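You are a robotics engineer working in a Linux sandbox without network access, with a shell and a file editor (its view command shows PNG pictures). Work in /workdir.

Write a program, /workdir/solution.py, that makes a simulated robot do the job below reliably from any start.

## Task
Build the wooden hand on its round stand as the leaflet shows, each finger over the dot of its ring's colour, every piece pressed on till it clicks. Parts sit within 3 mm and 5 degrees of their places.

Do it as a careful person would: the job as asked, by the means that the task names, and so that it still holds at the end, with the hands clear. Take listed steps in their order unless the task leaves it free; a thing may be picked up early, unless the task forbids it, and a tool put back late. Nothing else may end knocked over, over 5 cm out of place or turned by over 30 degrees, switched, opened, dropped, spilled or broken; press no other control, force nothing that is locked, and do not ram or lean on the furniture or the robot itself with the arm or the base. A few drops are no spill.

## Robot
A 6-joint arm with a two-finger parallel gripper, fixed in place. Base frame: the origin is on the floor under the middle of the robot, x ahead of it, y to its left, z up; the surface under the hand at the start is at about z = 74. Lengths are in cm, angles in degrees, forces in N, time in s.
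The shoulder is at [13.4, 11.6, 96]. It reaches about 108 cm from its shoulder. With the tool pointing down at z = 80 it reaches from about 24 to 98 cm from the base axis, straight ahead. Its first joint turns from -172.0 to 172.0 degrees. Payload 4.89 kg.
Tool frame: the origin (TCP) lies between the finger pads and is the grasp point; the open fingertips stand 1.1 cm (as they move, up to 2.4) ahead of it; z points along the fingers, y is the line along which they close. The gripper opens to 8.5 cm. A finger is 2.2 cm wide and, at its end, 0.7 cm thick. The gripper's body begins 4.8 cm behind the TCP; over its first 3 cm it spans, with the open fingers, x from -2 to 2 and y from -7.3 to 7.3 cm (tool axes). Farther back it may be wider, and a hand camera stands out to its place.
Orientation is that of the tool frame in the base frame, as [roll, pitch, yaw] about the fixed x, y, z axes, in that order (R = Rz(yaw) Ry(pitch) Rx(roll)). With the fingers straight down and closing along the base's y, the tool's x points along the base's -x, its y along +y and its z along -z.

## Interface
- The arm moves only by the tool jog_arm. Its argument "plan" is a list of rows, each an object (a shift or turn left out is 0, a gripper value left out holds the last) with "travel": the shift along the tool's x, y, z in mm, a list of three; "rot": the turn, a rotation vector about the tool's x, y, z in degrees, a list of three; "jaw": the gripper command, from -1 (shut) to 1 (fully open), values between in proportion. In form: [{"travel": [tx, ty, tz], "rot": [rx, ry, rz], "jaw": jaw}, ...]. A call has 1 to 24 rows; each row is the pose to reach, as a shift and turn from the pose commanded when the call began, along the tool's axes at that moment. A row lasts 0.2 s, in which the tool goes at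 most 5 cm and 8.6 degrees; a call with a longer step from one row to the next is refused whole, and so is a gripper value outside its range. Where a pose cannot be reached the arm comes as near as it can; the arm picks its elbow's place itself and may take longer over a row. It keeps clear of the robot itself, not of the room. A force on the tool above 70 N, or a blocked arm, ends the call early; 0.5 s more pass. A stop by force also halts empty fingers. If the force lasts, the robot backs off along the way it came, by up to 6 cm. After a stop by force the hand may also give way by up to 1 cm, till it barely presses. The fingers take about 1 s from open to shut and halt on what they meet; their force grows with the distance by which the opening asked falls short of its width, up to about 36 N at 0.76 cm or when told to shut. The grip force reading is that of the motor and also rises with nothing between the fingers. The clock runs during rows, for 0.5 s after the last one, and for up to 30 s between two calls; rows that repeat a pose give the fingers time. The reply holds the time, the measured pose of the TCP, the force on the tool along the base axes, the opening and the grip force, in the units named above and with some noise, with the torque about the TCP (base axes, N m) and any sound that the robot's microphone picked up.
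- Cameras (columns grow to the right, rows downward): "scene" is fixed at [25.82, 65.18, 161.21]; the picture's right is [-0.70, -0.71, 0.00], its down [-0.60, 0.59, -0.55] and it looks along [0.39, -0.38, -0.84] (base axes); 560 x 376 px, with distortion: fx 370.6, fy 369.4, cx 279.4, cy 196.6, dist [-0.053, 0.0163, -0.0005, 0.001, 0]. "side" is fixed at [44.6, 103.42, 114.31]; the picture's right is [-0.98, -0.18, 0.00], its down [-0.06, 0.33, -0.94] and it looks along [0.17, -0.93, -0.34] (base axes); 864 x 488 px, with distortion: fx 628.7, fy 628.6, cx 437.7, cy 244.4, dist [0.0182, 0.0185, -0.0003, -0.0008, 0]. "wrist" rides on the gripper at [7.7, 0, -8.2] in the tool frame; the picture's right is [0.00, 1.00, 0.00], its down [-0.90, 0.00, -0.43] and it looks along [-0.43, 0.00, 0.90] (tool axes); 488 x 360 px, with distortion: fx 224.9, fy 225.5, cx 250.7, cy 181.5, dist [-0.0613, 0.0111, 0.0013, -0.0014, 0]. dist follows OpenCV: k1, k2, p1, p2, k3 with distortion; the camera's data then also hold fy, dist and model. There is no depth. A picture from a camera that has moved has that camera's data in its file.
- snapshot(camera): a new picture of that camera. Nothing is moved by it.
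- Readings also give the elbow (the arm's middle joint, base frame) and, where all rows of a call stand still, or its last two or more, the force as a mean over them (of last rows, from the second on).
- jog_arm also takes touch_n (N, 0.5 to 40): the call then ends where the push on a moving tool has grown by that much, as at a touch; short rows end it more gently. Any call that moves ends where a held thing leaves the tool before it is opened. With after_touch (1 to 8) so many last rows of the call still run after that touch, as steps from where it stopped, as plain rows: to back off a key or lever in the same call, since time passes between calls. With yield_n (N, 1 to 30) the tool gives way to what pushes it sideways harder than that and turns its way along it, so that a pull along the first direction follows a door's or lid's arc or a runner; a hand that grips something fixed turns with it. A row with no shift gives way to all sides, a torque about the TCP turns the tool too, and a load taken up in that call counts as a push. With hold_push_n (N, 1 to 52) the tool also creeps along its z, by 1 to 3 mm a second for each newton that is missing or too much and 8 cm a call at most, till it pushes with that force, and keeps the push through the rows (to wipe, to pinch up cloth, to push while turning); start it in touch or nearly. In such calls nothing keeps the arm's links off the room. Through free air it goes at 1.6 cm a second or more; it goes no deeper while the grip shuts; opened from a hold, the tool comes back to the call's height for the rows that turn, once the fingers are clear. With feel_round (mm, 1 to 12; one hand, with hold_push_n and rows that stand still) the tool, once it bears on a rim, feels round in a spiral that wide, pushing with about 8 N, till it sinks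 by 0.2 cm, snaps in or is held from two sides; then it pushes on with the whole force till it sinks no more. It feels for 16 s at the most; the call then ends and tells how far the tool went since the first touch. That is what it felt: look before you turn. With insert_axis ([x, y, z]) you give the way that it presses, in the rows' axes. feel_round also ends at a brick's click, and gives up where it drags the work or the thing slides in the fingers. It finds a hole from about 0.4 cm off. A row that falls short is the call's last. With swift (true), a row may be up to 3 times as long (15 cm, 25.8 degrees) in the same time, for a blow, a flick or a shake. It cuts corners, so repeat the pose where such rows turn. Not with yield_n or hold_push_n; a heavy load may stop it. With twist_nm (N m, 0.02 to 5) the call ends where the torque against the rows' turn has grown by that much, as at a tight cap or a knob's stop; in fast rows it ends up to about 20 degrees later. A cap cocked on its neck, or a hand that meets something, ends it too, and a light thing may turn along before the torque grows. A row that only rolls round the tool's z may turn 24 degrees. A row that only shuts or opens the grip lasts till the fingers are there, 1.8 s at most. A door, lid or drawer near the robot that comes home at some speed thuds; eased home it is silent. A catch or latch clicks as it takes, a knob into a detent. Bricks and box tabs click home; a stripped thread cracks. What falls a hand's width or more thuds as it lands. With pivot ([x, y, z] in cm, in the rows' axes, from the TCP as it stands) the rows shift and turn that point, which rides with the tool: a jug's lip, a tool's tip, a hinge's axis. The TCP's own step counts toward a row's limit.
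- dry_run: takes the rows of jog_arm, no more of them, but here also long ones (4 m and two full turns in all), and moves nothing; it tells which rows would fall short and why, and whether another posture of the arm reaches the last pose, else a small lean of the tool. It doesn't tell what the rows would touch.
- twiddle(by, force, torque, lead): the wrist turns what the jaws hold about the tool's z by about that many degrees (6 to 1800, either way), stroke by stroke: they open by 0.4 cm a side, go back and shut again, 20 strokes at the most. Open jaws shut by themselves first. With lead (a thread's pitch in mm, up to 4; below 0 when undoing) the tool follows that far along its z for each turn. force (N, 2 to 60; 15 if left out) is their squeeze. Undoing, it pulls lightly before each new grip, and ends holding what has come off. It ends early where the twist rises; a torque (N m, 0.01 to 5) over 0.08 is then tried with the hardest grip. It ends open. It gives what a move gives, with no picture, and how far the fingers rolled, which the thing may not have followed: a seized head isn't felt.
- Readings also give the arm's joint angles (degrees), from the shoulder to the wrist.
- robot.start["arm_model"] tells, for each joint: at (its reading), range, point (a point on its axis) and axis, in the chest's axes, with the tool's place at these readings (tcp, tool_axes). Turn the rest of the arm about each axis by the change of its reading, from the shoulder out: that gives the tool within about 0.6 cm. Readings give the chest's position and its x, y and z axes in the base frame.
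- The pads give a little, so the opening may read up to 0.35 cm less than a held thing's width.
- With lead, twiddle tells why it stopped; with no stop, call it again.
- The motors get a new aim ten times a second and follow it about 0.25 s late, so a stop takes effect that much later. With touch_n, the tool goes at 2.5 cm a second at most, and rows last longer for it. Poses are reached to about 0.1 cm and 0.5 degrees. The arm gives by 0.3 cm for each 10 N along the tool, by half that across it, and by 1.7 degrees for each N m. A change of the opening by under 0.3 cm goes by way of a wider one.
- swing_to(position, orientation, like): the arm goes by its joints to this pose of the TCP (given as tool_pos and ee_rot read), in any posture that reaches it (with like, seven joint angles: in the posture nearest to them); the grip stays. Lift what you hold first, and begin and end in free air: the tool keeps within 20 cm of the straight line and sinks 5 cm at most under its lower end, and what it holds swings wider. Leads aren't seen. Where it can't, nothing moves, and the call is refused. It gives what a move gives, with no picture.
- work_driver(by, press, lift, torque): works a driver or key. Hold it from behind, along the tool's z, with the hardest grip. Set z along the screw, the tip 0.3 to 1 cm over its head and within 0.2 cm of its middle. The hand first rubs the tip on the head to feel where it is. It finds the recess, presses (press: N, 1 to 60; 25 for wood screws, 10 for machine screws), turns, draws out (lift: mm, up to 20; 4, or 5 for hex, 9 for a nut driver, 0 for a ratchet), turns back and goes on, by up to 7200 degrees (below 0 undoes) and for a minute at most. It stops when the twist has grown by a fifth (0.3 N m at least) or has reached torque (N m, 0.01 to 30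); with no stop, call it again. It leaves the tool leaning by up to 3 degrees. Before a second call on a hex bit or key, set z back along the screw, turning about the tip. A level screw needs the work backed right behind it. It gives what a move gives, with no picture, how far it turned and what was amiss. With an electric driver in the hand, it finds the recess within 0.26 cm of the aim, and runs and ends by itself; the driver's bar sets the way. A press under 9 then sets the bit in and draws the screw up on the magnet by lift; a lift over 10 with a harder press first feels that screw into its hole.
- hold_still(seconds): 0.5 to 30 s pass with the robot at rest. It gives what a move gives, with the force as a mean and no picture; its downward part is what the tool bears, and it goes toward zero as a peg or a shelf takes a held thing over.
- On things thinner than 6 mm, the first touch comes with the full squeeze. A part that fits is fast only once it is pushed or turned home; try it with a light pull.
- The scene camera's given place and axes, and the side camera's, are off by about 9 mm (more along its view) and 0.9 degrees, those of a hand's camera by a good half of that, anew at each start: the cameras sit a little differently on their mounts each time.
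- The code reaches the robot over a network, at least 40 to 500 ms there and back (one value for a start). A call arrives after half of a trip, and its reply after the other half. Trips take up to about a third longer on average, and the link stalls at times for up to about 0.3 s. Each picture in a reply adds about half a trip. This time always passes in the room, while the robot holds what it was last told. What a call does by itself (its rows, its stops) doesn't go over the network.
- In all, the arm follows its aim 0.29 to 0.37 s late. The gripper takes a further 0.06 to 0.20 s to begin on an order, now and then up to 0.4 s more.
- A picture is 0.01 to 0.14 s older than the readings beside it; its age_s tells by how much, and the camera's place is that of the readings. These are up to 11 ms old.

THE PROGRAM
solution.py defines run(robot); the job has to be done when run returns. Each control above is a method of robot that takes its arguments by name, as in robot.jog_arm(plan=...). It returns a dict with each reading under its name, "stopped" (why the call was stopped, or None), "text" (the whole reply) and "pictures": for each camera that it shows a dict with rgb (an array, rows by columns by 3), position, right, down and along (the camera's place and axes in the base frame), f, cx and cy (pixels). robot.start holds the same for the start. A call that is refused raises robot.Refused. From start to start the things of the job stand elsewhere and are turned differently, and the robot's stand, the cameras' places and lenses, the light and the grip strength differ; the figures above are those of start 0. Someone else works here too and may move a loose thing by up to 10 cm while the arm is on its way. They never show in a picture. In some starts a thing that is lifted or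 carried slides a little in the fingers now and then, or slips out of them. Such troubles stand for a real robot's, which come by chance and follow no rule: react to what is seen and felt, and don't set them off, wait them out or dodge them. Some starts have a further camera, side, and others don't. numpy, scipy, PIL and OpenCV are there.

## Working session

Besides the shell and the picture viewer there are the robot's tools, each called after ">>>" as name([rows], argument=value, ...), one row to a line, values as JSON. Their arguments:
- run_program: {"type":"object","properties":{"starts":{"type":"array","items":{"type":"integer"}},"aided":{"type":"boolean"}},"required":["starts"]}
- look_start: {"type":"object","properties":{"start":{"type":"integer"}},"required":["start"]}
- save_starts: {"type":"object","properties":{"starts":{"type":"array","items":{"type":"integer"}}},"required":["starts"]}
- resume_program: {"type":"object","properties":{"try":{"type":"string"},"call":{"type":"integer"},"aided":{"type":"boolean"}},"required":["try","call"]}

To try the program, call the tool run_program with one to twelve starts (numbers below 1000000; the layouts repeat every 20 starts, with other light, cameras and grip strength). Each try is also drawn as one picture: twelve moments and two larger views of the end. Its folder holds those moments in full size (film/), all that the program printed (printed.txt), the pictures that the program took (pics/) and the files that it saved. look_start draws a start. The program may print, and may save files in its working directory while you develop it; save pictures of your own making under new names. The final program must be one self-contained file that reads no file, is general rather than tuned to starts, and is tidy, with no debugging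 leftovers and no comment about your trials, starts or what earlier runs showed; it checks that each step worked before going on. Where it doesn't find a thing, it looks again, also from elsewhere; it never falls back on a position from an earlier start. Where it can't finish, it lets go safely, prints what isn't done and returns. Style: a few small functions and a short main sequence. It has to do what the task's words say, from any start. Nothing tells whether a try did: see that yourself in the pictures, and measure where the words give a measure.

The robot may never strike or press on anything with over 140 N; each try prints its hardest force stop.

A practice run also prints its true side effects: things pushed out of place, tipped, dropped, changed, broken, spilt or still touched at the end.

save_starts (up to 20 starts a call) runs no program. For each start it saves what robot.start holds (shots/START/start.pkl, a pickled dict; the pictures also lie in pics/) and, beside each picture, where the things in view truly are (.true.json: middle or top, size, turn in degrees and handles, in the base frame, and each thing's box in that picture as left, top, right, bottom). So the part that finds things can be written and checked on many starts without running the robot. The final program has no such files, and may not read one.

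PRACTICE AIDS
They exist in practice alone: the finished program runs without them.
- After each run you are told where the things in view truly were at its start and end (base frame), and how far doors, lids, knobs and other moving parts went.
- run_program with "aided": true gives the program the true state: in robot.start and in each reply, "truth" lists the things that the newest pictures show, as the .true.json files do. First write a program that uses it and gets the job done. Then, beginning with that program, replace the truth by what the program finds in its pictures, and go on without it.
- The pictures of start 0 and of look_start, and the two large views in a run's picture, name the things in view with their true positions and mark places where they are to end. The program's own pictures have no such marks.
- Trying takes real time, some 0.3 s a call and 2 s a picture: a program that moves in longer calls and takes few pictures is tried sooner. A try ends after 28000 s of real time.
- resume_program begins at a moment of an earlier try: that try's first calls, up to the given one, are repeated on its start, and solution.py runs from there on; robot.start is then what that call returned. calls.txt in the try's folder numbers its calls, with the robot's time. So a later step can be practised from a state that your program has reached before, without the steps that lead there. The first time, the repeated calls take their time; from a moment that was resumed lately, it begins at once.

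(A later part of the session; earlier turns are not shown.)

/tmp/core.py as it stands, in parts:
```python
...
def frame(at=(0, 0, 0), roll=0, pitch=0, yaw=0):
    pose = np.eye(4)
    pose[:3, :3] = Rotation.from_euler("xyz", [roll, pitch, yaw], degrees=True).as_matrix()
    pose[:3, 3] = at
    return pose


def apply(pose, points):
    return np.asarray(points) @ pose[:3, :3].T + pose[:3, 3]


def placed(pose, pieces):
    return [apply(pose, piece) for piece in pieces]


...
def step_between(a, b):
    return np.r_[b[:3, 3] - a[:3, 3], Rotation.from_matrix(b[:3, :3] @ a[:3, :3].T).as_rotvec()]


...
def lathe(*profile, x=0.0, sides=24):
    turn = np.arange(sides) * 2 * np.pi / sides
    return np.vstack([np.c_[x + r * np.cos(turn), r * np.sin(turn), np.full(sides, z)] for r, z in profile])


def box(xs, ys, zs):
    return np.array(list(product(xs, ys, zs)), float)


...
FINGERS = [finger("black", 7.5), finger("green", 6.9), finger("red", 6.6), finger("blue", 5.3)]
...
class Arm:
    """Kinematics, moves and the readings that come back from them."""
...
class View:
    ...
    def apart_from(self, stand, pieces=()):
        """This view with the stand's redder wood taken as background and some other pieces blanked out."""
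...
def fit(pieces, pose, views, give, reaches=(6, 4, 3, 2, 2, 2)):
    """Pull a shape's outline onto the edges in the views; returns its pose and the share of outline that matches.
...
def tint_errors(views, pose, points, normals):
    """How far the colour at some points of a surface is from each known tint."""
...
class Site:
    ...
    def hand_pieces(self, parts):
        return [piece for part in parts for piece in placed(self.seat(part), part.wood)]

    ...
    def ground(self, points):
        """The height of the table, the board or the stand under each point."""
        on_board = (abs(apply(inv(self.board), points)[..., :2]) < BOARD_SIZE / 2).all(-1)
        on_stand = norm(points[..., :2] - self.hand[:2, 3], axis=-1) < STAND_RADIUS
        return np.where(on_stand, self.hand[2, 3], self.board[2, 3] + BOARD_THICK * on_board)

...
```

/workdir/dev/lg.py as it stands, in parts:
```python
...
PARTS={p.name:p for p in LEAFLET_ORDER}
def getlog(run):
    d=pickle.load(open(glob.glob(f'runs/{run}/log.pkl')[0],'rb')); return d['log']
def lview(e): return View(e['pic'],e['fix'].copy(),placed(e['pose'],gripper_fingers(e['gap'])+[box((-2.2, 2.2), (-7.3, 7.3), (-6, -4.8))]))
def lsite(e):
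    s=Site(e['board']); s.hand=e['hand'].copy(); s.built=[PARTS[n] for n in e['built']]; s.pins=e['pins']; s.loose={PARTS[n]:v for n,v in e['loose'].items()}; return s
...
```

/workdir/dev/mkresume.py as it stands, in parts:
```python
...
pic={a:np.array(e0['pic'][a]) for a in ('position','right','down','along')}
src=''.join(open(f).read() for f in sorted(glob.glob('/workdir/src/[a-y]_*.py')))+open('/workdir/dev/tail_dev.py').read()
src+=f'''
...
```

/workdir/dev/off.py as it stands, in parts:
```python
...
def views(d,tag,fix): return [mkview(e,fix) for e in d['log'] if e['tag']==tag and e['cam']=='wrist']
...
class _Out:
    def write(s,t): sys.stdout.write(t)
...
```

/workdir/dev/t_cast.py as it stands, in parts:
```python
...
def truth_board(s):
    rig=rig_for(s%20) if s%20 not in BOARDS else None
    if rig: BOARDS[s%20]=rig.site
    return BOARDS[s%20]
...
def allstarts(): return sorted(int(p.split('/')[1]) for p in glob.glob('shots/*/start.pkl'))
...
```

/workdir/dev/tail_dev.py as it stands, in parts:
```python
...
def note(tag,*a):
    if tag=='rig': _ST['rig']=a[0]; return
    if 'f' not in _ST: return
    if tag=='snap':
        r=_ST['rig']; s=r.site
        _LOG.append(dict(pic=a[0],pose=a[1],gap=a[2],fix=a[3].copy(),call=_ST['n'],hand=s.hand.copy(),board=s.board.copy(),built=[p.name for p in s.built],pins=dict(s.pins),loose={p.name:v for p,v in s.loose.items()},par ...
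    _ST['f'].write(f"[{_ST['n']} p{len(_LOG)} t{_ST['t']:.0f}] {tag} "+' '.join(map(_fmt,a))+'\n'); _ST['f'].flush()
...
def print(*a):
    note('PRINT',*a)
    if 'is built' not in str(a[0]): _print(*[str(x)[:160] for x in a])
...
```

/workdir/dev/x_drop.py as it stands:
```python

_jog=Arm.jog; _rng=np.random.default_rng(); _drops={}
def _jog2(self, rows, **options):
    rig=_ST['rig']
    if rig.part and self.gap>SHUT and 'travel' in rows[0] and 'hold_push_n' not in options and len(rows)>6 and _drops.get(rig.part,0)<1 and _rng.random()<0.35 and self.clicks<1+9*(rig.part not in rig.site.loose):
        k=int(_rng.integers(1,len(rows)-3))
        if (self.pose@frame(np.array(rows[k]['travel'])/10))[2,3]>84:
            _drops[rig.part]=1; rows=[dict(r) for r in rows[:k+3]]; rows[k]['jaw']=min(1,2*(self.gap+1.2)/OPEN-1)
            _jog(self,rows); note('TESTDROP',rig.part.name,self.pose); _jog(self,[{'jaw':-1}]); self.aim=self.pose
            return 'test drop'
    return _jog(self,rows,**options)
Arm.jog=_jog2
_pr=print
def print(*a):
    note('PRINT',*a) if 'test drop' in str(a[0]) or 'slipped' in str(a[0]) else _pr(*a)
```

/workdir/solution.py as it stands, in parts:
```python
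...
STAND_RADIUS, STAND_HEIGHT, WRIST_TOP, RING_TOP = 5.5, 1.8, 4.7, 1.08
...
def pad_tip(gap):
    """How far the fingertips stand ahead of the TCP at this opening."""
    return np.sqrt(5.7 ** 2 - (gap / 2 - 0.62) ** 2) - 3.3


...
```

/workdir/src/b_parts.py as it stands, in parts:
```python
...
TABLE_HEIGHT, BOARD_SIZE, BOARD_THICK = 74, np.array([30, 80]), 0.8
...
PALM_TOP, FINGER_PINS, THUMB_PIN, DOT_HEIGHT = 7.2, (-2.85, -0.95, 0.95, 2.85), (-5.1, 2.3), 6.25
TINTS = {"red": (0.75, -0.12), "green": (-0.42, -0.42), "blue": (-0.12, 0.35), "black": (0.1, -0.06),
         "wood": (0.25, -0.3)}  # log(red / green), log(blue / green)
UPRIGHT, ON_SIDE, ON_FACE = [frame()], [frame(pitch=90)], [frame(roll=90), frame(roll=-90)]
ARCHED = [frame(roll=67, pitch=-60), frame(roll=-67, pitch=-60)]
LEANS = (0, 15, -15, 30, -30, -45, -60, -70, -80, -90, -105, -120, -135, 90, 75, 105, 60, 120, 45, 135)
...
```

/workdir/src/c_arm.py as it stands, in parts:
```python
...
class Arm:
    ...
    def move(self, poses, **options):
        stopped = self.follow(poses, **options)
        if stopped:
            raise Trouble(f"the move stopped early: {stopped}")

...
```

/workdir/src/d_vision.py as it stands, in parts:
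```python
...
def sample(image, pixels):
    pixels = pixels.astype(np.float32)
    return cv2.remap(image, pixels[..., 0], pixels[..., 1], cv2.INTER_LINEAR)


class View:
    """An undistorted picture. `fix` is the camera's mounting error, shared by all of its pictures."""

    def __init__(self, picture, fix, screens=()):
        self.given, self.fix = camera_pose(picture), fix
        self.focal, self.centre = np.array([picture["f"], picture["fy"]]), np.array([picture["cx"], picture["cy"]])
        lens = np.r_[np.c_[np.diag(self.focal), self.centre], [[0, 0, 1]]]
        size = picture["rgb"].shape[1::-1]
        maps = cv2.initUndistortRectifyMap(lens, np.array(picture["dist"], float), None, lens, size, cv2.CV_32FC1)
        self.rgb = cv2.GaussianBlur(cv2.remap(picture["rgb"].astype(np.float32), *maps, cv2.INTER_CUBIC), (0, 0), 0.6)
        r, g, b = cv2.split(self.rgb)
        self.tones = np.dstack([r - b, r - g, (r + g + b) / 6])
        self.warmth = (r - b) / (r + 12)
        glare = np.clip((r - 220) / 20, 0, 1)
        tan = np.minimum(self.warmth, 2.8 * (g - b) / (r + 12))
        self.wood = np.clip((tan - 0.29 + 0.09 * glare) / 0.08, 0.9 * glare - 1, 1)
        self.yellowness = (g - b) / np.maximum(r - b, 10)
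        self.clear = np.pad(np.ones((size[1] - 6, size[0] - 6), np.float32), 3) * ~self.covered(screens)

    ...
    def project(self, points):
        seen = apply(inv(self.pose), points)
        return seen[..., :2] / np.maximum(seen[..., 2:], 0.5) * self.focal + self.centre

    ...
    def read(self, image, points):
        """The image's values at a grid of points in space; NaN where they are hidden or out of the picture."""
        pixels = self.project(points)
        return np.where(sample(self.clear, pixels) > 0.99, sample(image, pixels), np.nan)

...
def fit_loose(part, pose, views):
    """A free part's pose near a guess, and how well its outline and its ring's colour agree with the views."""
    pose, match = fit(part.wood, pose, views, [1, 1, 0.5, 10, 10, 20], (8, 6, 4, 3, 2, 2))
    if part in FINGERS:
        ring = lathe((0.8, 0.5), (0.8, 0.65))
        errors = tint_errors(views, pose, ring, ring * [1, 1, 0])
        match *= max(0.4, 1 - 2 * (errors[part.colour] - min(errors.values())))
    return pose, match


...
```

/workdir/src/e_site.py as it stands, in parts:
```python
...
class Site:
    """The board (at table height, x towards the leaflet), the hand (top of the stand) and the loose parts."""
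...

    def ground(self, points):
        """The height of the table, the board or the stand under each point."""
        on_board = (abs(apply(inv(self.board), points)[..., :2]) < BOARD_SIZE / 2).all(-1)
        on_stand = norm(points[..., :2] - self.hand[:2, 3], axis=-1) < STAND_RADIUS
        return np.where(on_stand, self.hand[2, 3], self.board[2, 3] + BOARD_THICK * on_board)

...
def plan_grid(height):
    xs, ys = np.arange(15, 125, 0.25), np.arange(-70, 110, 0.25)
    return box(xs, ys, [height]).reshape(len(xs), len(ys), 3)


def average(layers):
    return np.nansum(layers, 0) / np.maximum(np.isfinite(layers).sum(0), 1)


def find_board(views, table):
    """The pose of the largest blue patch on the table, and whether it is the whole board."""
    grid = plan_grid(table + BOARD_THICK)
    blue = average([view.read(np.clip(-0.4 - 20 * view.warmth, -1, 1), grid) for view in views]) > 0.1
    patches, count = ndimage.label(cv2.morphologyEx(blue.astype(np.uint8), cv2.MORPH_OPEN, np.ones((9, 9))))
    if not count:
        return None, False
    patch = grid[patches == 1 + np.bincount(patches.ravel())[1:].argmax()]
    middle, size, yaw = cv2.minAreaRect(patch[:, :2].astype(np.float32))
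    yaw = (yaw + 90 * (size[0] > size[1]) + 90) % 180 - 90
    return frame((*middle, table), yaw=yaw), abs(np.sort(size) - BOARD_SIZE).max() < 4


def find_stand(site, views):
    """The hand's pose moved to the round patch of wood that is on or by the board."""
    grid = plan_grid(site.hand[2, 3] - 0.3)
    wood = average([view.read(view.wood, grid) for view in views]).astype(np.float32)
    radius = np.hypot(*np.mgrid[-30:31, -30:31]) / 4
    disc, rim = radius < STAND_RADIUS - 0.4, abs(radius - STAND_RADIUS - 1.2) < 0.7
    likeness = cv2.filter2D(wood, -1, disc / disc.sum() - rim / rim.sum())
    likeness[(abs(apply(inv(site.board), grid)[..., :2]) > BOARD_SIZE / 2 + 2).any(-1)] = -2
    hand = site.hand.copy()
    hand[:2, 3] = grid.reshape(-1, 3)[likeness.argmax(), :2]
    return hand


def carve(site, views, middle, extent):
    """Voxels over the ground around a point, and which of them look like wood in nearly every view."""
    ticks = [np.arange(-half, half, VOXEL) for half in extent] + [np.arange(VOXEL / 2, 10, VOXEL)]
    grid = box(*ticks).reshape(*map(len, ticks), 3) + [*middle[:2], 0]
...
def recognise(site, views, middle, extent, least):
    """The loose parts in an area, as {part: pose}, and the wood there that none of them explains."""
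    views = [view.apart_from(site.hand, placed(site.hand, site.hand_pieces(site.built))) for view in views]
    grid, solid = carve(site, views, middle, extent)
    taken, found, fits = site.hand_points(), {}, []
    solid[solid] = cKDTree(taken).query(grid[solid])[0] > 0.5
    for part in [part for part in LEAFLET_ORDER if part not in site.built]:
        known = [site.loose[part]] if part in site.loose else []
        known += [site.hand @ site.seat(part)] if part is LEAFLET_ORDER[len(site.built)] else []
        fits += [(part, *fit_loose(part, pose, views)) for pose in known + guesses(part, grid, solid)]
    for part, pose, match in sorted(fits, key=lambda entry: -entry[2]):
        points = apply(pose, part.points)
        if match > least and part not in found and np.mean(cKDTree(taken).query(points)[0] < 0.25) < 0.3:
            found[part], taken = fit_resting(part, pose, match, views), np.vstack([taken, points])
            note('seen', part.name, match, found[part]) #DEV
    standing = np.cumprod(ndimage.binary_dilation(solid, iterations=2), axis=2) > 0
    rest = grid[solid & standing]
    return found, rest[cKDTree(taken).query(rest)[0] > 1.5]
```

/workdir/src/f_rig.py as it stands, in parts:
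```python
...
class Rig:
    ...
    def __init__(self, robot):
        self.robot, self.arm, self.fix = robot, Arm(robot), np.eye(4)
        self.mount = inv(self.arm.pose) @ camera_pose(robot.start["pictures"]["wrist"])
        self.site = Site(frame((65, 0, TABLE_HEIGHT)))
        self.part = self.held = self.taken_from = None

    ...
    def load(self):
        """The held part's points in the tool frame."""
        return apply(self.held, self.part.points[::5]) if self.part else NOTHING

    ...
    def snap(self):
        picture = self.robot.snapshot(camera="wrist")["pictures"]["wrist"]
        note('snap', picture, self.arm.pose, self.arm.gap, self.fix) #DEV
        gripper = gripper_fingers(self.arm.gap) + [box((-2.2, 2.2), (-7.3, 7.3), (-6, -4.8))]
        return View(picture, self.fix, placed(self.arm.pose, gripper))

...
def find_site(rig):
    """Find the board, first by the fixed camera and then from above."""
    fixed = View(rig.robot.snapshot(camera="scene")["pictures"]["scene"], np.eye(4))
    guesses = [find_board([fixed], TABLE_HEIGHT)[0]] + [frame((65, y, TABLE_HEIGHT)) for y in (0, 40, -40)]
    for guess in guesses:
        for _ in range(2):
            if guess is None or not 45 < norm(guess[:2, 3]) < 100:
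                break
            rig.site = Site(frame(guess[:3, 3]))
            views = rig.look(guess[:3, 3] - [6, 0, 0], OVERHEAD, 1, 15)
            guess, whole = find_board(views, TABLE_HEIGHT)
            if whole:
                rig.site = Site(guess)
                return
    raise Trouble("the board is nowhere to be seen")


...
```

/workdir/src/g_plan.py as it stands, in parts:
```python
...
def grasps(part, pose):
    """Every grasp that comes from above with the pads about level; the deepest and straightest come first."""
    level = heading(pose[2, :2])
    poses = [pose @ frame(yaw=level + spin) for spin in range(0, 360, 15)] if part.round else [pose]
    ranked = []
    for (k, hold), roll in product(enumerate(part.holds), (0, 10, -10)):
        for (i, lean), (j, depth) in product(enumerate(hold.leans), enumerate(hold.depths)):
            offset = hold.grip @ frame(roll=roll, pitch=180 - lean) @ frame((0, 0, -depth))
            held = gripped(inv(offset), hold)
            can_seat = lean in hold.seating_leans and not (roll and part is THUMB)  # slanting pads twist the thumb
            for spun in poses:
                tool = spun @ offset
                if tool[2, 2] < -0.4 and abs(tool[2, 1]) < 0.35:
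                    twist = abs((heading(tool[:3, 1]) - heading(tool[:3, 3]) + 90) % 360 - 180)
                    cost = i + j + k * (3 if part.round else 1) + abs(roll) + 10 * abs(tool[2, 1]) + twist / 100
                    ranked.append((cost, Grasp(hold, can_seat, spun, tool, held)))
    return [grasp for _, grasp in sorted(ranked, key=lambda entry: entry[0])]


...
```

View /workdir/v/a.png

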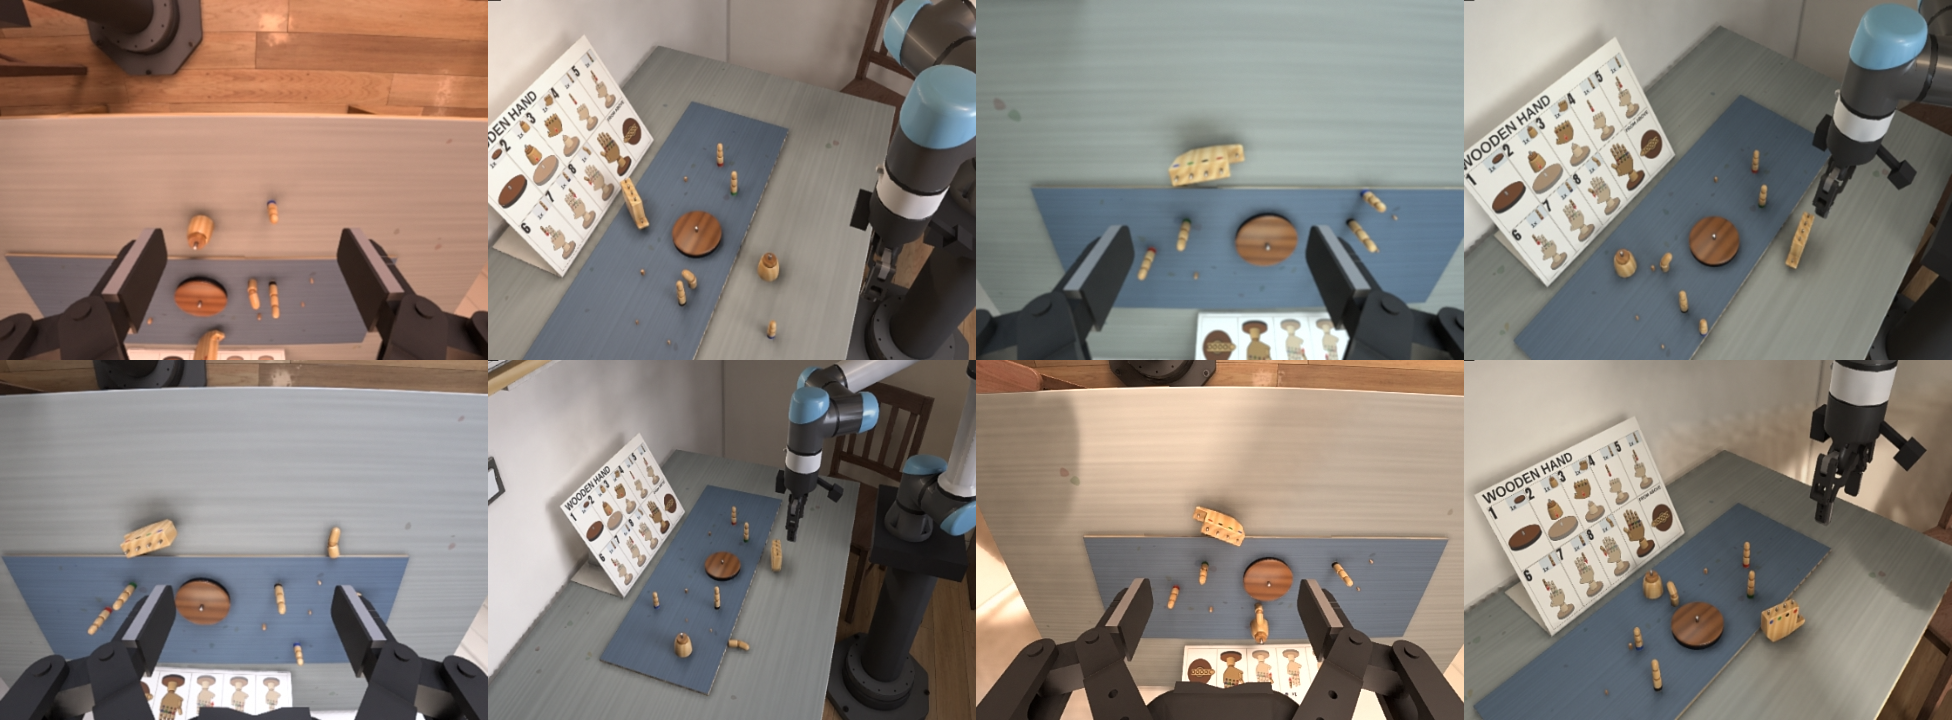

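```bash
cd /workdir && python3 - <<'E'
def sub(f,a,b):
    s=open(f).read(); assert s.count(a)==1,(f,a,s.count(a)); open(f,'w').write(s.replace(a,b))
D='src/d_vision.py'; E='src/e_site.py'; F='src/f_rig.py'; B='src/b_parts.py'
sub(D,'''    """An undistorted picture. `fix` is the camera's mounting error, shared by all of its pictures."""

    def __init__(self, picture, fix, screens=()):''','''    """An undistorted, white-balanced picture. `fix` is the camera's mounting error, shared by all of its pictures."""

    def __init__(self, picture, fix, screens=(), balance=(1, 1, 1)):''')
sub(D,'''        self.rgb = cv2.GaussianBlur(cv2.remap(picture["rgb"].astype(np.float32), *maps, cv2.INTER_CUBIC), (0, 0), 0.6)
        r, g, b = cv2.split(self.rgb)
        self.tones = np.dstack([r - b, r - g, (r + g + b) / 6])
        self.warmth = (r - b) / (r + 12)
        glare = np.clip((r - 220) / 20, 0, 1)
        tan = np.minimum(self.warmth, 2.8 * (g - b) / (r + 12))
''','''        raw = cv2.GaussianBlur(cv2.remap(picture["rgb"].astype(np.float32), *maps, cv2.INTER_CUBIC), (0, 0), 0.6)
        self.rgb, glare = raw.clip(0) * np.float32(balance), np.clip((raw[..., 0] - 220) / 20, 0, 1)
        r, g, b = cv2.split(self.rgb)
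        self.tones = np.dstack([r - b, r - g, (r + g + b) / 6])
        self.blueness = np.log((b + 10) / (r + 10))
        tan = np.minimum(r - b, 2.8 * (g - b)) / (r + 12)
''')
s=open(E).read(); a=s.index('def find_board('); b=s.index('def find_stand(')
s=s[:a]+'''def find_board(views, table):
    """The pose of the bluish patch on the table that is most nearly of the board's size, and whether it is whole."""
    grid, best, least = plan_grid(table + BOARD_THICK), None, np.inf
    blueness = average([view.read(view.blueness, grid) + 1 for view in views]) - 1
    for level in np.arange(-0.45, 0.5, 0.03):
        blue = cv2.morphologyEx((blueness > level).astype(np.uint8), cv2.MORPH_OPEN, np.ones((9, 9)))
        patches, count = ndimage.label(blue)
        if count:
            patch = grid[patches == 1 + np.bincount(patches.ravel())[1:].argmax()]
            middle, size, yaw = cv2.minAreaRect(patch[:, :2].astype(np.float32))
            misfit = abs(np.sort(size) - BOARD_SIZE).max()
            if misfit < least:
                best, least = frame((*middle, table), yaw=(yaw + 90 * (size[0] > size[1]) + 90) % 180 - 90), misfit
    return best, least < 3


def white_balance(view, board):
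    """Gains for red, green and blue that give the board and the table before it their usual tints."""
    casts = []
    for name, xs, height in (("board", range(-13, 14), BOARD_THICK), ("table", range(-32, -17), 0)):
        points = apply(board, box(xs, range(-38, 39), [height]))[None]
        colours = sample(view.rgb, view.project(points))[np.isfinite(view.read(view.wood, points))]
        r, g, b = np.log(colours[colours.max(1) < 240] + 3).T
        casts.append(np.c_[r - g, b - g] - GROUND_TINTS[name])
    red, blue = np.exp(-np.median(np.vstack(casts), axis=0))
    return red, 1, blue


'''+s[b:]
open(E,'w').write(s)
sub(B,'''TINTS = {"red": (0.75, -0.12), "green": (-0.42, -0.42), "blue": (-0.12, 0.35), "black": (0.1, -0.06),
         "wood": (0.25, -0.3)}  # log(red / green), log(blue / green)
''','''TINTS = {"red": (0.75, -0.12), "green": (-0.42, -0.42), "blue": (-0.12, 0.35), "black": (0.1, -0.06),
         "wood": (0.25, -0.3)}  # log(red / green), log(blue / green)
GROUND_TINTS = {"board": (-0.05, 0.07), "table": (0.06, -0.085)}
''')
sub(F,'self.robot, self.arm, self.fix = robot, Arm(robot), np.eye(4)','self.robot, self.arm, self.fix, self.balance = robot, Arm(robot), np.eye(4), (1, 1, 1)')
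sub(F,'placed(self.arm.pose, gripper))','placed(self.arm.pose, gripper), self.balance)')
sub(F,'                rig.site = Site(guess)\n','                rig.site, rig.balance = Site(guess), white_balance(views[0], guess)\n                note(\'board\', guess, str(np.round(rig.balance, 2))) #DEV\n')
sub('dev/tail_dev.py','fix=a[3].copy(),','fix=a[3].copy(),bal=r.balance,')
sub('dev/lg.py',"(-6, -4.8))]))\n","(-6, -4.8))]),e.get('bal',(1,1,1)))\n")
E
cat > dev/t_board.py <<'E'
from t_cast import *
from lg import getlog,lview
np.set_printoptions(precision=2,suppress=True,linewidth=200)
err=[]; t=time.time()
for s in allstarts():
    st=pickle.load(open(f'shots/{s}/start.pkl','rb')); site=truth_board(s)
    b,w=find_board([View(st['pictures']['scene'],np.eye(4))],74); d=norm(b[:2,3]-site.board[:2,3]); err.append(d)
    if d>15 or (w and d>5): print(s,'scene off',b[:2,3],site.board[:2,3],w)
print('scene',np.percentile(err,[50,90,100]),(time.time()-t)/len(err))
for run in sorted(glob.glob('runs/0[12][0389]*/log.pkl')):
    run=run.split('/')[1]
    try: L=getlog(run); e=L[0]; v=lview(e)
    except Exception: continue
    site=truth_board(int(run.split('start')[1])); b,w=find_board([v],74); d=step_between(site.board,b)
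    if not w or norm(d[:2])>1.2 or abs(np.degrees(d[5]))>.7 or '102' in run: print(run,w,d[:2],np.degrees(d[5]).round(1),np.array(white_balance(v,b)))
E
python3 dev/t_board.py
```

```text
229 scene off [58.62 31.62] [60.  36.5] True
241 scene off [70.85 36.56] [70.  41.5] True
242 scene off [90.62 39.87] [70.  36.5] False
273 scene off [73. 32.] [70.  36.5] True
274 scene off [61.62 36.38] [60.  31.5] True
283 scene off [85.34  8.94] [80.  11.5] True
scene [ 2.29  6.06 20.9 ] 0.7517864306767782
013_start33 True [-0.22 -1.5 ] 0.5 [1.05 1.   0.99]
018_start33 True [-0.25 -1.5 ] 0.0 [1.05 1.   0.99]
020_start100 True [-0.75 -1.5 ] 0.0 [0.99 1.   0.99]
020_start102 True [ 0.27 -0.04] 0.5 [1.08 1.   0.89]
020_start107 True [-0.65 -1.1 ] 0.3 [1.01 1.   1.  ]
```

```bash
cd /workdir && for s in 100 103 104 107 108; do echo "== $s"; grep -E 'chose|TESTDROP|PRINT|early|twist (-?[2-9])|surveyed' runs/020_start$s/notes.txt | sed 's/-ringed finger//; s/; the commanded.*//; s/the move stopped early: //' | awk '{t=$3; sub(/\]/,"",t); if($4=="chose") printf "%s:%s/%s,h%s,l%s,m%s ", t,$5,substr($6,1,2),$7,$8,$9; else if($4=="TESTDROP") printf "DROP "; else if($4=="surveyed") printf "sv "; else if($4=="PRINT"){ if($0!~/test drop/) printf "(%s %s %s) ",$6,$7,$8} else printf "[%s %s %s] ",$4,$5,$7} END{print ""}'; done
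```

```text
== 100
sv t101:wrist/se,h0,l0,m1.00 DROP sv t196:wrist/se,h0,l15,m1.00 t275:palm/se,h0,l0,m0.25 DROP [early touch [-0.04,0.02,3.18,-0.1,-0.2,-0.0]] sv t399:palm/se,h0,l0,m1.00 t474:black/se,h0,l0,m1.00 DROP t550:green/se,h0,l0,m1.00 t623:red/se,h0,l0,m1.00 DROP sv t720:red/se,h0,l0,m1.00 t795:blue/se,h0,l0,m1.00 DROP sv t900:blue/up,h0,l70,m1.00 t969:blue/se,h0,l0,m1.00 t1039:thumb/se,h0,l20,m0.50 [twist 2.24 ] t1095:thumb/se,h0,l20,m1.00 (hand is built:) 
== 103
sv t105:wrist/se,h0,l0,m1.00 t182:palm/se,h0,l0,m0.25 DROP t258:black/se,h0,l0,m1.00 DROP sv t354:black/up,h2,l80,m1.00 t431:black/se,h0,l0,m1.00 t505:green/se,h0,l0,m1.00 DROP t578:red/se,h0,l0,m1.00 t656:blue/se,h0,l0,m1.00 DROP sv t752:blue/se,h0,l0,m1.00 (stopped in row) sv t845:blue/up,h0,l70,m1.00 t922:blue/se,h0,l0,m1.00 t1000:thumb/up,h5,l55,m1.00 (stopped in row) sv t1094:thumb/up,h9,l56,m1.00 t1158:thumb/se,h0,l20,m1.00 [twist 4.88 ] t1225:thumb/se,h0,l20,m1.00 DROP sv t1348:thumb/se,h0,l20,m0.25 (hand is built:) 
== 104
sv t101:wrist/se,h0,l0,m1.00 t181:palm/se,h0,l0,m0.25 DROP sv t279:palm/up,h6,l60,m1.00 t349:palm/se,h1,l0,m1.00 t425:black/se,h0,l0,m1.00 (stopped in row) sv t513:black/up,h0,l60,m1.00 DROP sv t610:black/up,h0,l70,m1.00 t679:black/se,h0,l0,m1.00 (stopped in row) sv t771:black/se,h0,l0,m1.00 t850:green/se,h0,l0,m1.00 DROP sv t941:green/se,h0,l0,m0.50 t1010:red/se,h0,l0,m1.00 t1091:blue/se,h0,l0,m1.00 t1171:thumb/up,h2,l55,m1.00 DROP sv t1265:thumb/up,h6,l64,m1.00 (the gripper touched) t1310:thumb/ly,h3,l90,m1.00 (stopped in row) sv t1443:thumb/up,h2,l55,m1.00 t1516:thumb/se,h0,l20,m1.00 (hand is built:) 
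== 107
sv t99:wrist/se,h0,l0,m1.00 DROP sv t189:wrist/se,h0,l0,m1.00 t256:palm/se,h0,l0,m0.25 DROP sv t352:palm/up,h7,l80,m1.00 t422:palm/se,h0,l0,m1.00 t501:black/se,h0,l0,m1.00 DROP sv t593:black/up,h0,l70,m1.00 (stopped in row) sv t699:black/se,h0,l0,m1.00 t772:green/se,h0,l0,m1.00 t844:red/se,h0,l0,m1.00 (stopped in row) sv t933:red/up,h0,l15,m1.00 t994:red/se,h0,l0,m1.00 t1062:blue/se,h0,l0,m1.00 t1136:thumb/se,h0,l20,m1.00 DROP (it slipped out) sv t1242:thumb/up,h5,l55,m1.00 t1308:thumb/se,h0,l20,m1.00 (hand is built:) 
== 108
sv t111:wrist/se,h0,l0,m1.00 t199:palm/se,h0,l0,m1.00 t289:black/se,h0,l0,m1.00 DROP sv sv t528:black/up,h2,l80,m0.25 (the fingers shut) t601:black/ly,h0,l90,m1.00 t697:black/up,h0,l60,m1.00 t778:black/se,h0,l0,m1.00 t860:green/se,h0,l0,m1.00 DROP sv t958:green/up,h0,l70,m0.50 t1066:green/se,h0,l0,m1.00 t1150:red/se,h0,l0,m1.00 DROP sv t1253:red/ly,h1,l105,m1.00 t1350:red/up,h0,l70,m1.00 t1431:red/se,h0,l0,m1.00 t1522:blue/se,h0,l0,m1.00 DROP sv t1633:blue/up,h0,l70,m1.00 t1712:blue/se,h0,l0,m1.00 t1806:thumb/se,h0,l10,m1.00 DROP sv t1912:thumb/up,h7,l51,m1.00 t2007:thumb/se,h0,l20,m1.00 (hand is built:) 
```

```bash
cd /workdir && sed -n '/TESTDROP black/,/chose black-ringed finger lying/p' runs/020_start108/notes.txt | grep -vE 'seen (blue|red|green|thumb)' | sed 's/stopped in row//; s/; the commanded pose is now the measured one//' | cut -c1-140; grep -B3 -A8 'gripper touched' runs/020_start104/notes.txt | cut -c1-150
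```

```text
[120 p40 t316] TESTDROP black-ringed finger [64.92,32.53,96.33,179.9,0.6,90.4]
[121 p40 t317] PRINT black-ringed finger: the move stopped early: test drop
[137 p47 t362] surveyed hand 0.72 [64.93,31.54,76.63,0.0,0.0,-89.6]
[137 p47 t362] seen black-ringed finger 0.88 [67.91,10.55,73.97,0.0,0.0,-0.7]
[177 p66 t486] surveyed hand 0.70 [64.85,31.5,76.63,0.0,0.0,-89.8]
[177 p66 t486] seen black-ringed finger 0.78 [55.63,43.76,75.65,171.2,90.0,92.6]
[183 p69 t528] seen black-ringed finger 0.78 [55.64,43.81,75.61,-179.2,90.0,102.2]
[183 p69 t528] chose black-ringed finger upright 2 80 0.25 [56.38,37.0,77.94,-164.8,9.7,-76.0]
[191 p70 t578] gripped 0.02 [-1.7,-0.4,6.4] [-0.01,0.0,0.36,-0.0,-0.1,-0.0]
[193 p70 t584] PRINT black-ringed finger: the fingers shut to 0.0 cm on it
[201 p73 t601] seen black-ringed finger 0.77 [56.6,43.97,75.6,179.8,90.0,97.6]
[201 p73 t601] chose black-ringed finger lying 0 90 1.00 [57.01,41.0,77.4,-180.0,0.0,-82.2]
[512 p161 t1265] seen thumb 0.88 [50.54,53.75,75.74,90.0,-0.0,131.1]
[512 p161 t1265] chose thumb upright 6 64 1.00 [54.99,56.02,77.69,180.0,30.0,13.6]
[518 p162 t1292]    > jog_arm [] stopped in row 4: the force on the tool changed by as much as was asked; the commanded pose now lies on the row's lin
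[519 p162 t1293] PRINT thumb: the gripper touched something 0.4 cm short of it
[527 p165 t1310] seen thumb 0.87 [50.54,53.76,75.74,90.0,-0.0,131.1]
[527 p165 t1310] chose thumb lying 3 90 1.00 [51.52,54.62,77.54,180.0,-0.0,-138.9]
[537 p166 t1360] gripped 1.73 [-0.7,-1.1,0.3] [0.1,-0.03,-0.06,0.0,-0.0,-0.3]
[540 p167 t1365] in hand 0.85 [-0.02,-0.01,0.01,0.0,0.9,-0.0]
[542 p167 t1372]    > jog_arm [] stopped in row 21: the held thing left the tool; the commanded pose is now the measured one [45.48, 56.7, 88.9] 0.0
[542 p167 t1372] PRINT thumb: the move stopped early: stopped in row 21: the held thing left the tool; the commanded pose is now the measured one
[558 p174 t1413] surveyed hand 0.80 [60.03,31.46,76.62,0.0,0.0,-89.9]
[558 p174 t1413] seen thumb 0.75 [44.29,56.66,75.03,90.0,-0.0,-25.2]
```

```bash
cd /workdir && cat > dev/t_id.py <<'E'
from lg import *
import re,pickle
np.set_printoptions(precision=2,suppress=True,linewidth=200)
def cases(pats):
    for pat in pats:
      for f in sorted(glob.glob(f'runs/{pat}/notes.txt')):
        run=f.split('/')[1]; L=None; seen=set()
        for l in open(f):
            m=re.match(r'\[\d+ p(\d+) t\d+\] chose (\w+-ringed finger)',l)
            if m:
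                L=L or getlog(run); k=int(m[1]); p=PARTS[m[2]]; s=lsite(L[k])
                if p in s.loose and all(e['part'] is None for e in L[k-3:k]): yield run,k,p,s,[lview(e).apart_from(s.hand,placed(s.hand,s.hand_pieces(s.built))) for e in L[k-3:k]]
out=[]
for run,k,p,s,vs in cases(sys.argv[1:]):
    P=s.loose[p]; row={}
    for q in FINGERS:
        dl=p.points[:,2].max()-q.points[:,2].max()
        for d in {0,dl}:
            T,m=fit(q.wood,P@frame((0,0,d)),vs,[1,1,.5,10,10,20],(8,6,4,3,2,2)); e=[]
            for z in (.55,1.45):
                band=lathe((.8,z-.07),(.8,z+.07)); e.append(tint_errors(vs,T,band,band*[1,1,0]))
            out.append(dict(run=run,k=k,true=p.colour,hyp=q.colour,m=m,e=e,lying=P[2,2]<.5,sunk=(s.ground(apply(T,q.points))-apply(T,q.points)[:,2]).max()))
pickle.dump(out,open('/tmp/id.pkl','wb'))
E
timeout 560 python3 dev/t_id.py '020*' '013_start1*' '018_start1*' && cat > dev/t_id2.py <<'E'
import pickle,numpy as np
from collections import defaultdict
out=pickle.load(open('/tmp/id.pkl','rb'))
def old(o): return o['m']*max(.4,1-2*(o['e'][0][o['hyp']]-min(o['e'][0].values())))
def new(o): return o['m']*max(.4,1-2*(o['e'][0][o['hyp']]-min(o['e'][0].values())+o['e'][1]['wood']-min(o['e'][1].values())))
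def new2(o): return o['m']*max(.4,1-2*(o['e'][0][o['hyp']]-min(o['e'][0].values())+o['e'][1]['wood']-min(v for k,v in o['e'][1].items() if k!='black')))
for f in (old,new,new2):
    g=defaultdict(lambda:defaultdict(float))
    for o in out: key=(o['run'],o['k'],o['true'],o['lying']); g[key][o['hyp']]=max(g[key][o['hyp']],f(o))
    r=sorted((v[k[2]]-max(x for h,x in v.items() if h!=k[2]),v[k[2]],k,max((x,h) for h,x in v.items() if h!=k[2])[1]) for k,v in g.items())
    print(f.__name__,len(r),'lying',sum(k[2][3] for k in r),'min true',sorted(round(float(x[1]),2) for x in r)[:5])
    for x in r[:4]: print('   %.2f %.2f'%x[:2],*x[2],x[3])
E
python3 dev/t_id2.py
```

```text
old 98 lying 15 min true [0.68, 0.69, 0.73, 0.73, 0.74]
   -0.01 0.73 020_start108 135 red True black
   0.04 0.92 020_start107 131 red False black
   0.05 0.74 020_start108 141 red True black
   0.05 0.91 020_start108 147 red False black
new 98 lying 15 min true [0.68, 0.69, 0.73, 0.73, 0.74]
   0.14 0.93 018_start19 60 green False black
   0.18 0.90 020_start108 113 green False black
   0.25 0.91 020_start108 147 red False black
   0.42 0.91 013_start14 69 blue False black
new2 98 lying 15 min true [0.68, 0.69, 0.73, 0.73, 0.74]
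   0.14 0.93 018_start19 60 green False black
   0.18 0.90 020_start108 113 green False black
   0.19 0.69 013_start19 95 blue True black
   0.21 0.68 020_start103 109 blue True black
```

```bash
cd /workdir && python3 - <<'E'
import pickle
out=pickle.load(open('/tmp/id.pkl','rb'))
for o in out:
    if (o['run'],o['k']) in (('018_start19',60),('020_start108',113),('020_start108',147)) and o['hyp'] in ('black',o['true']):
        print(o['true'],o['hyp'],'m %.2f sunk %.2f'%(o['m'],o['sunk']),[{k[:3]:round(float(v),2) for k,v in e.items()} for e in o['e']])
import numpy as np
t=[o for o in out if o['true']==o['hyp']]; print('sunk true',np.percentile([o['sunk'] for o in t],[0,5,50,95,100]).round(2))
for c in ('black','green','red','blue'): print(c,'own err max %.2f'%max(o['e'][0][c] for o in t if o['true']==c),'margin min %.2f'%min(min(v for k,v in o['e'][0].items() if k!=c)-o['e'][0][c] for o in t if o['true']==c))
E
```

```text
green black m 0.71 sunk 0.30 [{'red': 0.82, 'gre': 0.4, 'blu': 0.61, 'bla': 0.25, 'woo': 0.31}, {'red': 0.79, 'gre': 0.45, 'blu': 0.81, 'bla': 0.39, 'woo': 0.27}]
green black m 0.76 sunk 0.61 [{'red': 0.71, 'gre': 0.55, 'blu': 0.51, 'bla': 0.09, 'woo': 0.27}, {'red': 1.04, 'gre': 0.23, 'blu': 0.87, 'bla': 0.55, 'woo': 0.51}]
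green green m 0.90 sunk 0.03 [{'red': 0.99, 'gre': 0.22, 'blu': 0.75, 'bla': 0.45, 'woo': 0.47}, {'red': 0.57, 'gre': 0.67, 'blu': 0.82, 'bla': 0.36, 'woo': 0.09}]
red black m 0.68 sunk 0.02 [{'red': 0.27, 'gre': 0.94, 'blu': 0.77, 'bla': 0.39, 'woo': 0.28}, {'red': 0.49, 'gre': 0.72, 'blu': 0.68, 'bla': 0.23, 'woo': 0.09}]
red black m 0.86 sunk 0.90 [{'red': 0.69, 'gre': 0.62, 'blu': 0.43, 'bla': 0.04, 'woo': 0.32}, {'red': 0.22, 'gre': 1.0, 'blu': 0.81, 'bla': 0.44, 'woo': 0.33}]
red red m 0.91 sunk 0.02 [{'red': 0.25, 'gre': 0.96, 'blu': 0.77, 'bla': 0.4, 'woo': 0.31}, {'red': 0.49, 'gre': 0.72, 'blu': 0.67, 'bla': 0.21, 'woo': 0.11}]
green black m 0.79 sunk 0.48 [{'red': 0.95, 'gre': 0.38, 'blu': 0.46, 'bla': 0.31, 'woo': 0.49}, {'red': 0.77, 'gre': 0.46, 'blu': 0.77, 'bla': 0.35, 'woo': 0.24}]
green black m 0.79 sunk 0.56 [{'red': 0.9, 'gre': 0.46, 'blu': 0.4, 'bla': 0.24, 'woo': 0.47}, {'red': 0.84, 'gre': 0.38, 'blu': 0.75, 'bla': 0.36, 'woo': 0.3}]
green green m 0.93 sunk 0.02 [{'red': 1.09, 'gre': 0.16, 'blu': 0.67, 'bla': 0.49, 'woo': 0.58}, {'red': 0.56, 'gre': 0.65, 'blu': 0.73, 'bla': 0.27, 'woo': 0.03}]
sunk true [-0.1  -0.07  0.04  0.08  0.1 ]
black own err max 0.18 margin min 0.11
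green own err max 0.22 margin min 0.24
red own err max 0.25 margin min 0.05
blue own err max 0.26 margin min -0.01
```

```bash
cd /workdir && python3 - <<'E'
def sub(f,a,b):
    s=open(f).read(); assert s.count(a)==1,(f,a,s.count(a)); open(f,'w').write(s.replace(a,b))
D='src/d_vision.py'; E='src/e_site.py'; G='src/g_plan.py'
sub(D,'''    if part in FINGERS:
        ring = lathe((0.8, 0.5), (0.8, 0.65))
        errors = tint_errors(views, pose, ring, ring * [1, 1, 0])
        match *= max(0.4, 1 - 2 * (errors[part.colour] - min(errors.values())))
    return pose, match
''','''    doubt = 0
    for colour, height in ((part.colour, 0.55), ("wood", 1.42)) if part in FINGERS else ():
        band = lathe((0.8, height - 0.07), (0.8, height + 0.07))
        errors = tint_errors(views, pose, band, band * [1, 1, 0])
        doubt += errors[colour] - min(errors.values())
    return pose, match * max(0.4, 1 - 2 * doubt)
''')
sub(E,'''    def ground(self, points):
        """The height of the table, the board or the stand under each point."""
        on_board = (abs(apply(inv(self.board), points)[..., :2]) < BOARD_SIZE / 2).all(-1)
        on_stand = norm(points[..., :2] - self.hand[:2, 3], axis=-1) < STAND_RADIUS
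''','''    def ground(self, points, inset=0):
        """The height of the table, the board or the stand under each point, with their edges drawn in by inset."""
        on_board = (abs(apply(inv(self.board), points)[..., :2]) < BOARD_SIZE / 2 - inset).all(-1)
        on_stand = norm(points[..., :2] - self.hand[:2, 3], axis=-1) < STAND_RADIUS - inset
''')
sub(E,'''        if match > least and part not in found and np.mean(cKDTree(taken).query(points)[0] < 0.25) < 0.3:
''','''        if match < least or part in found or (site.ground(points, 1) - points[:, 2]).max() > 0.4:
            continue
        if np.mean(cKDTree(taken).query(points)[0] < 0.25) < 0.3:
''')
sub(G,'''            offset = hold.grip @''','''            slant = np.radians(lean)
            if (pad_tip(hold.width) - depth) * abs(np.sin(slant)) + 1.1 * abs(np.cos(slant)) < 0.3:
                continue  # the pads would not reach past the part's middle
            offset = hold.grip @''')
E
dev/build.sh; cat dev/x_drop.py >> solution.py
```

```text
1226 solution.py
```

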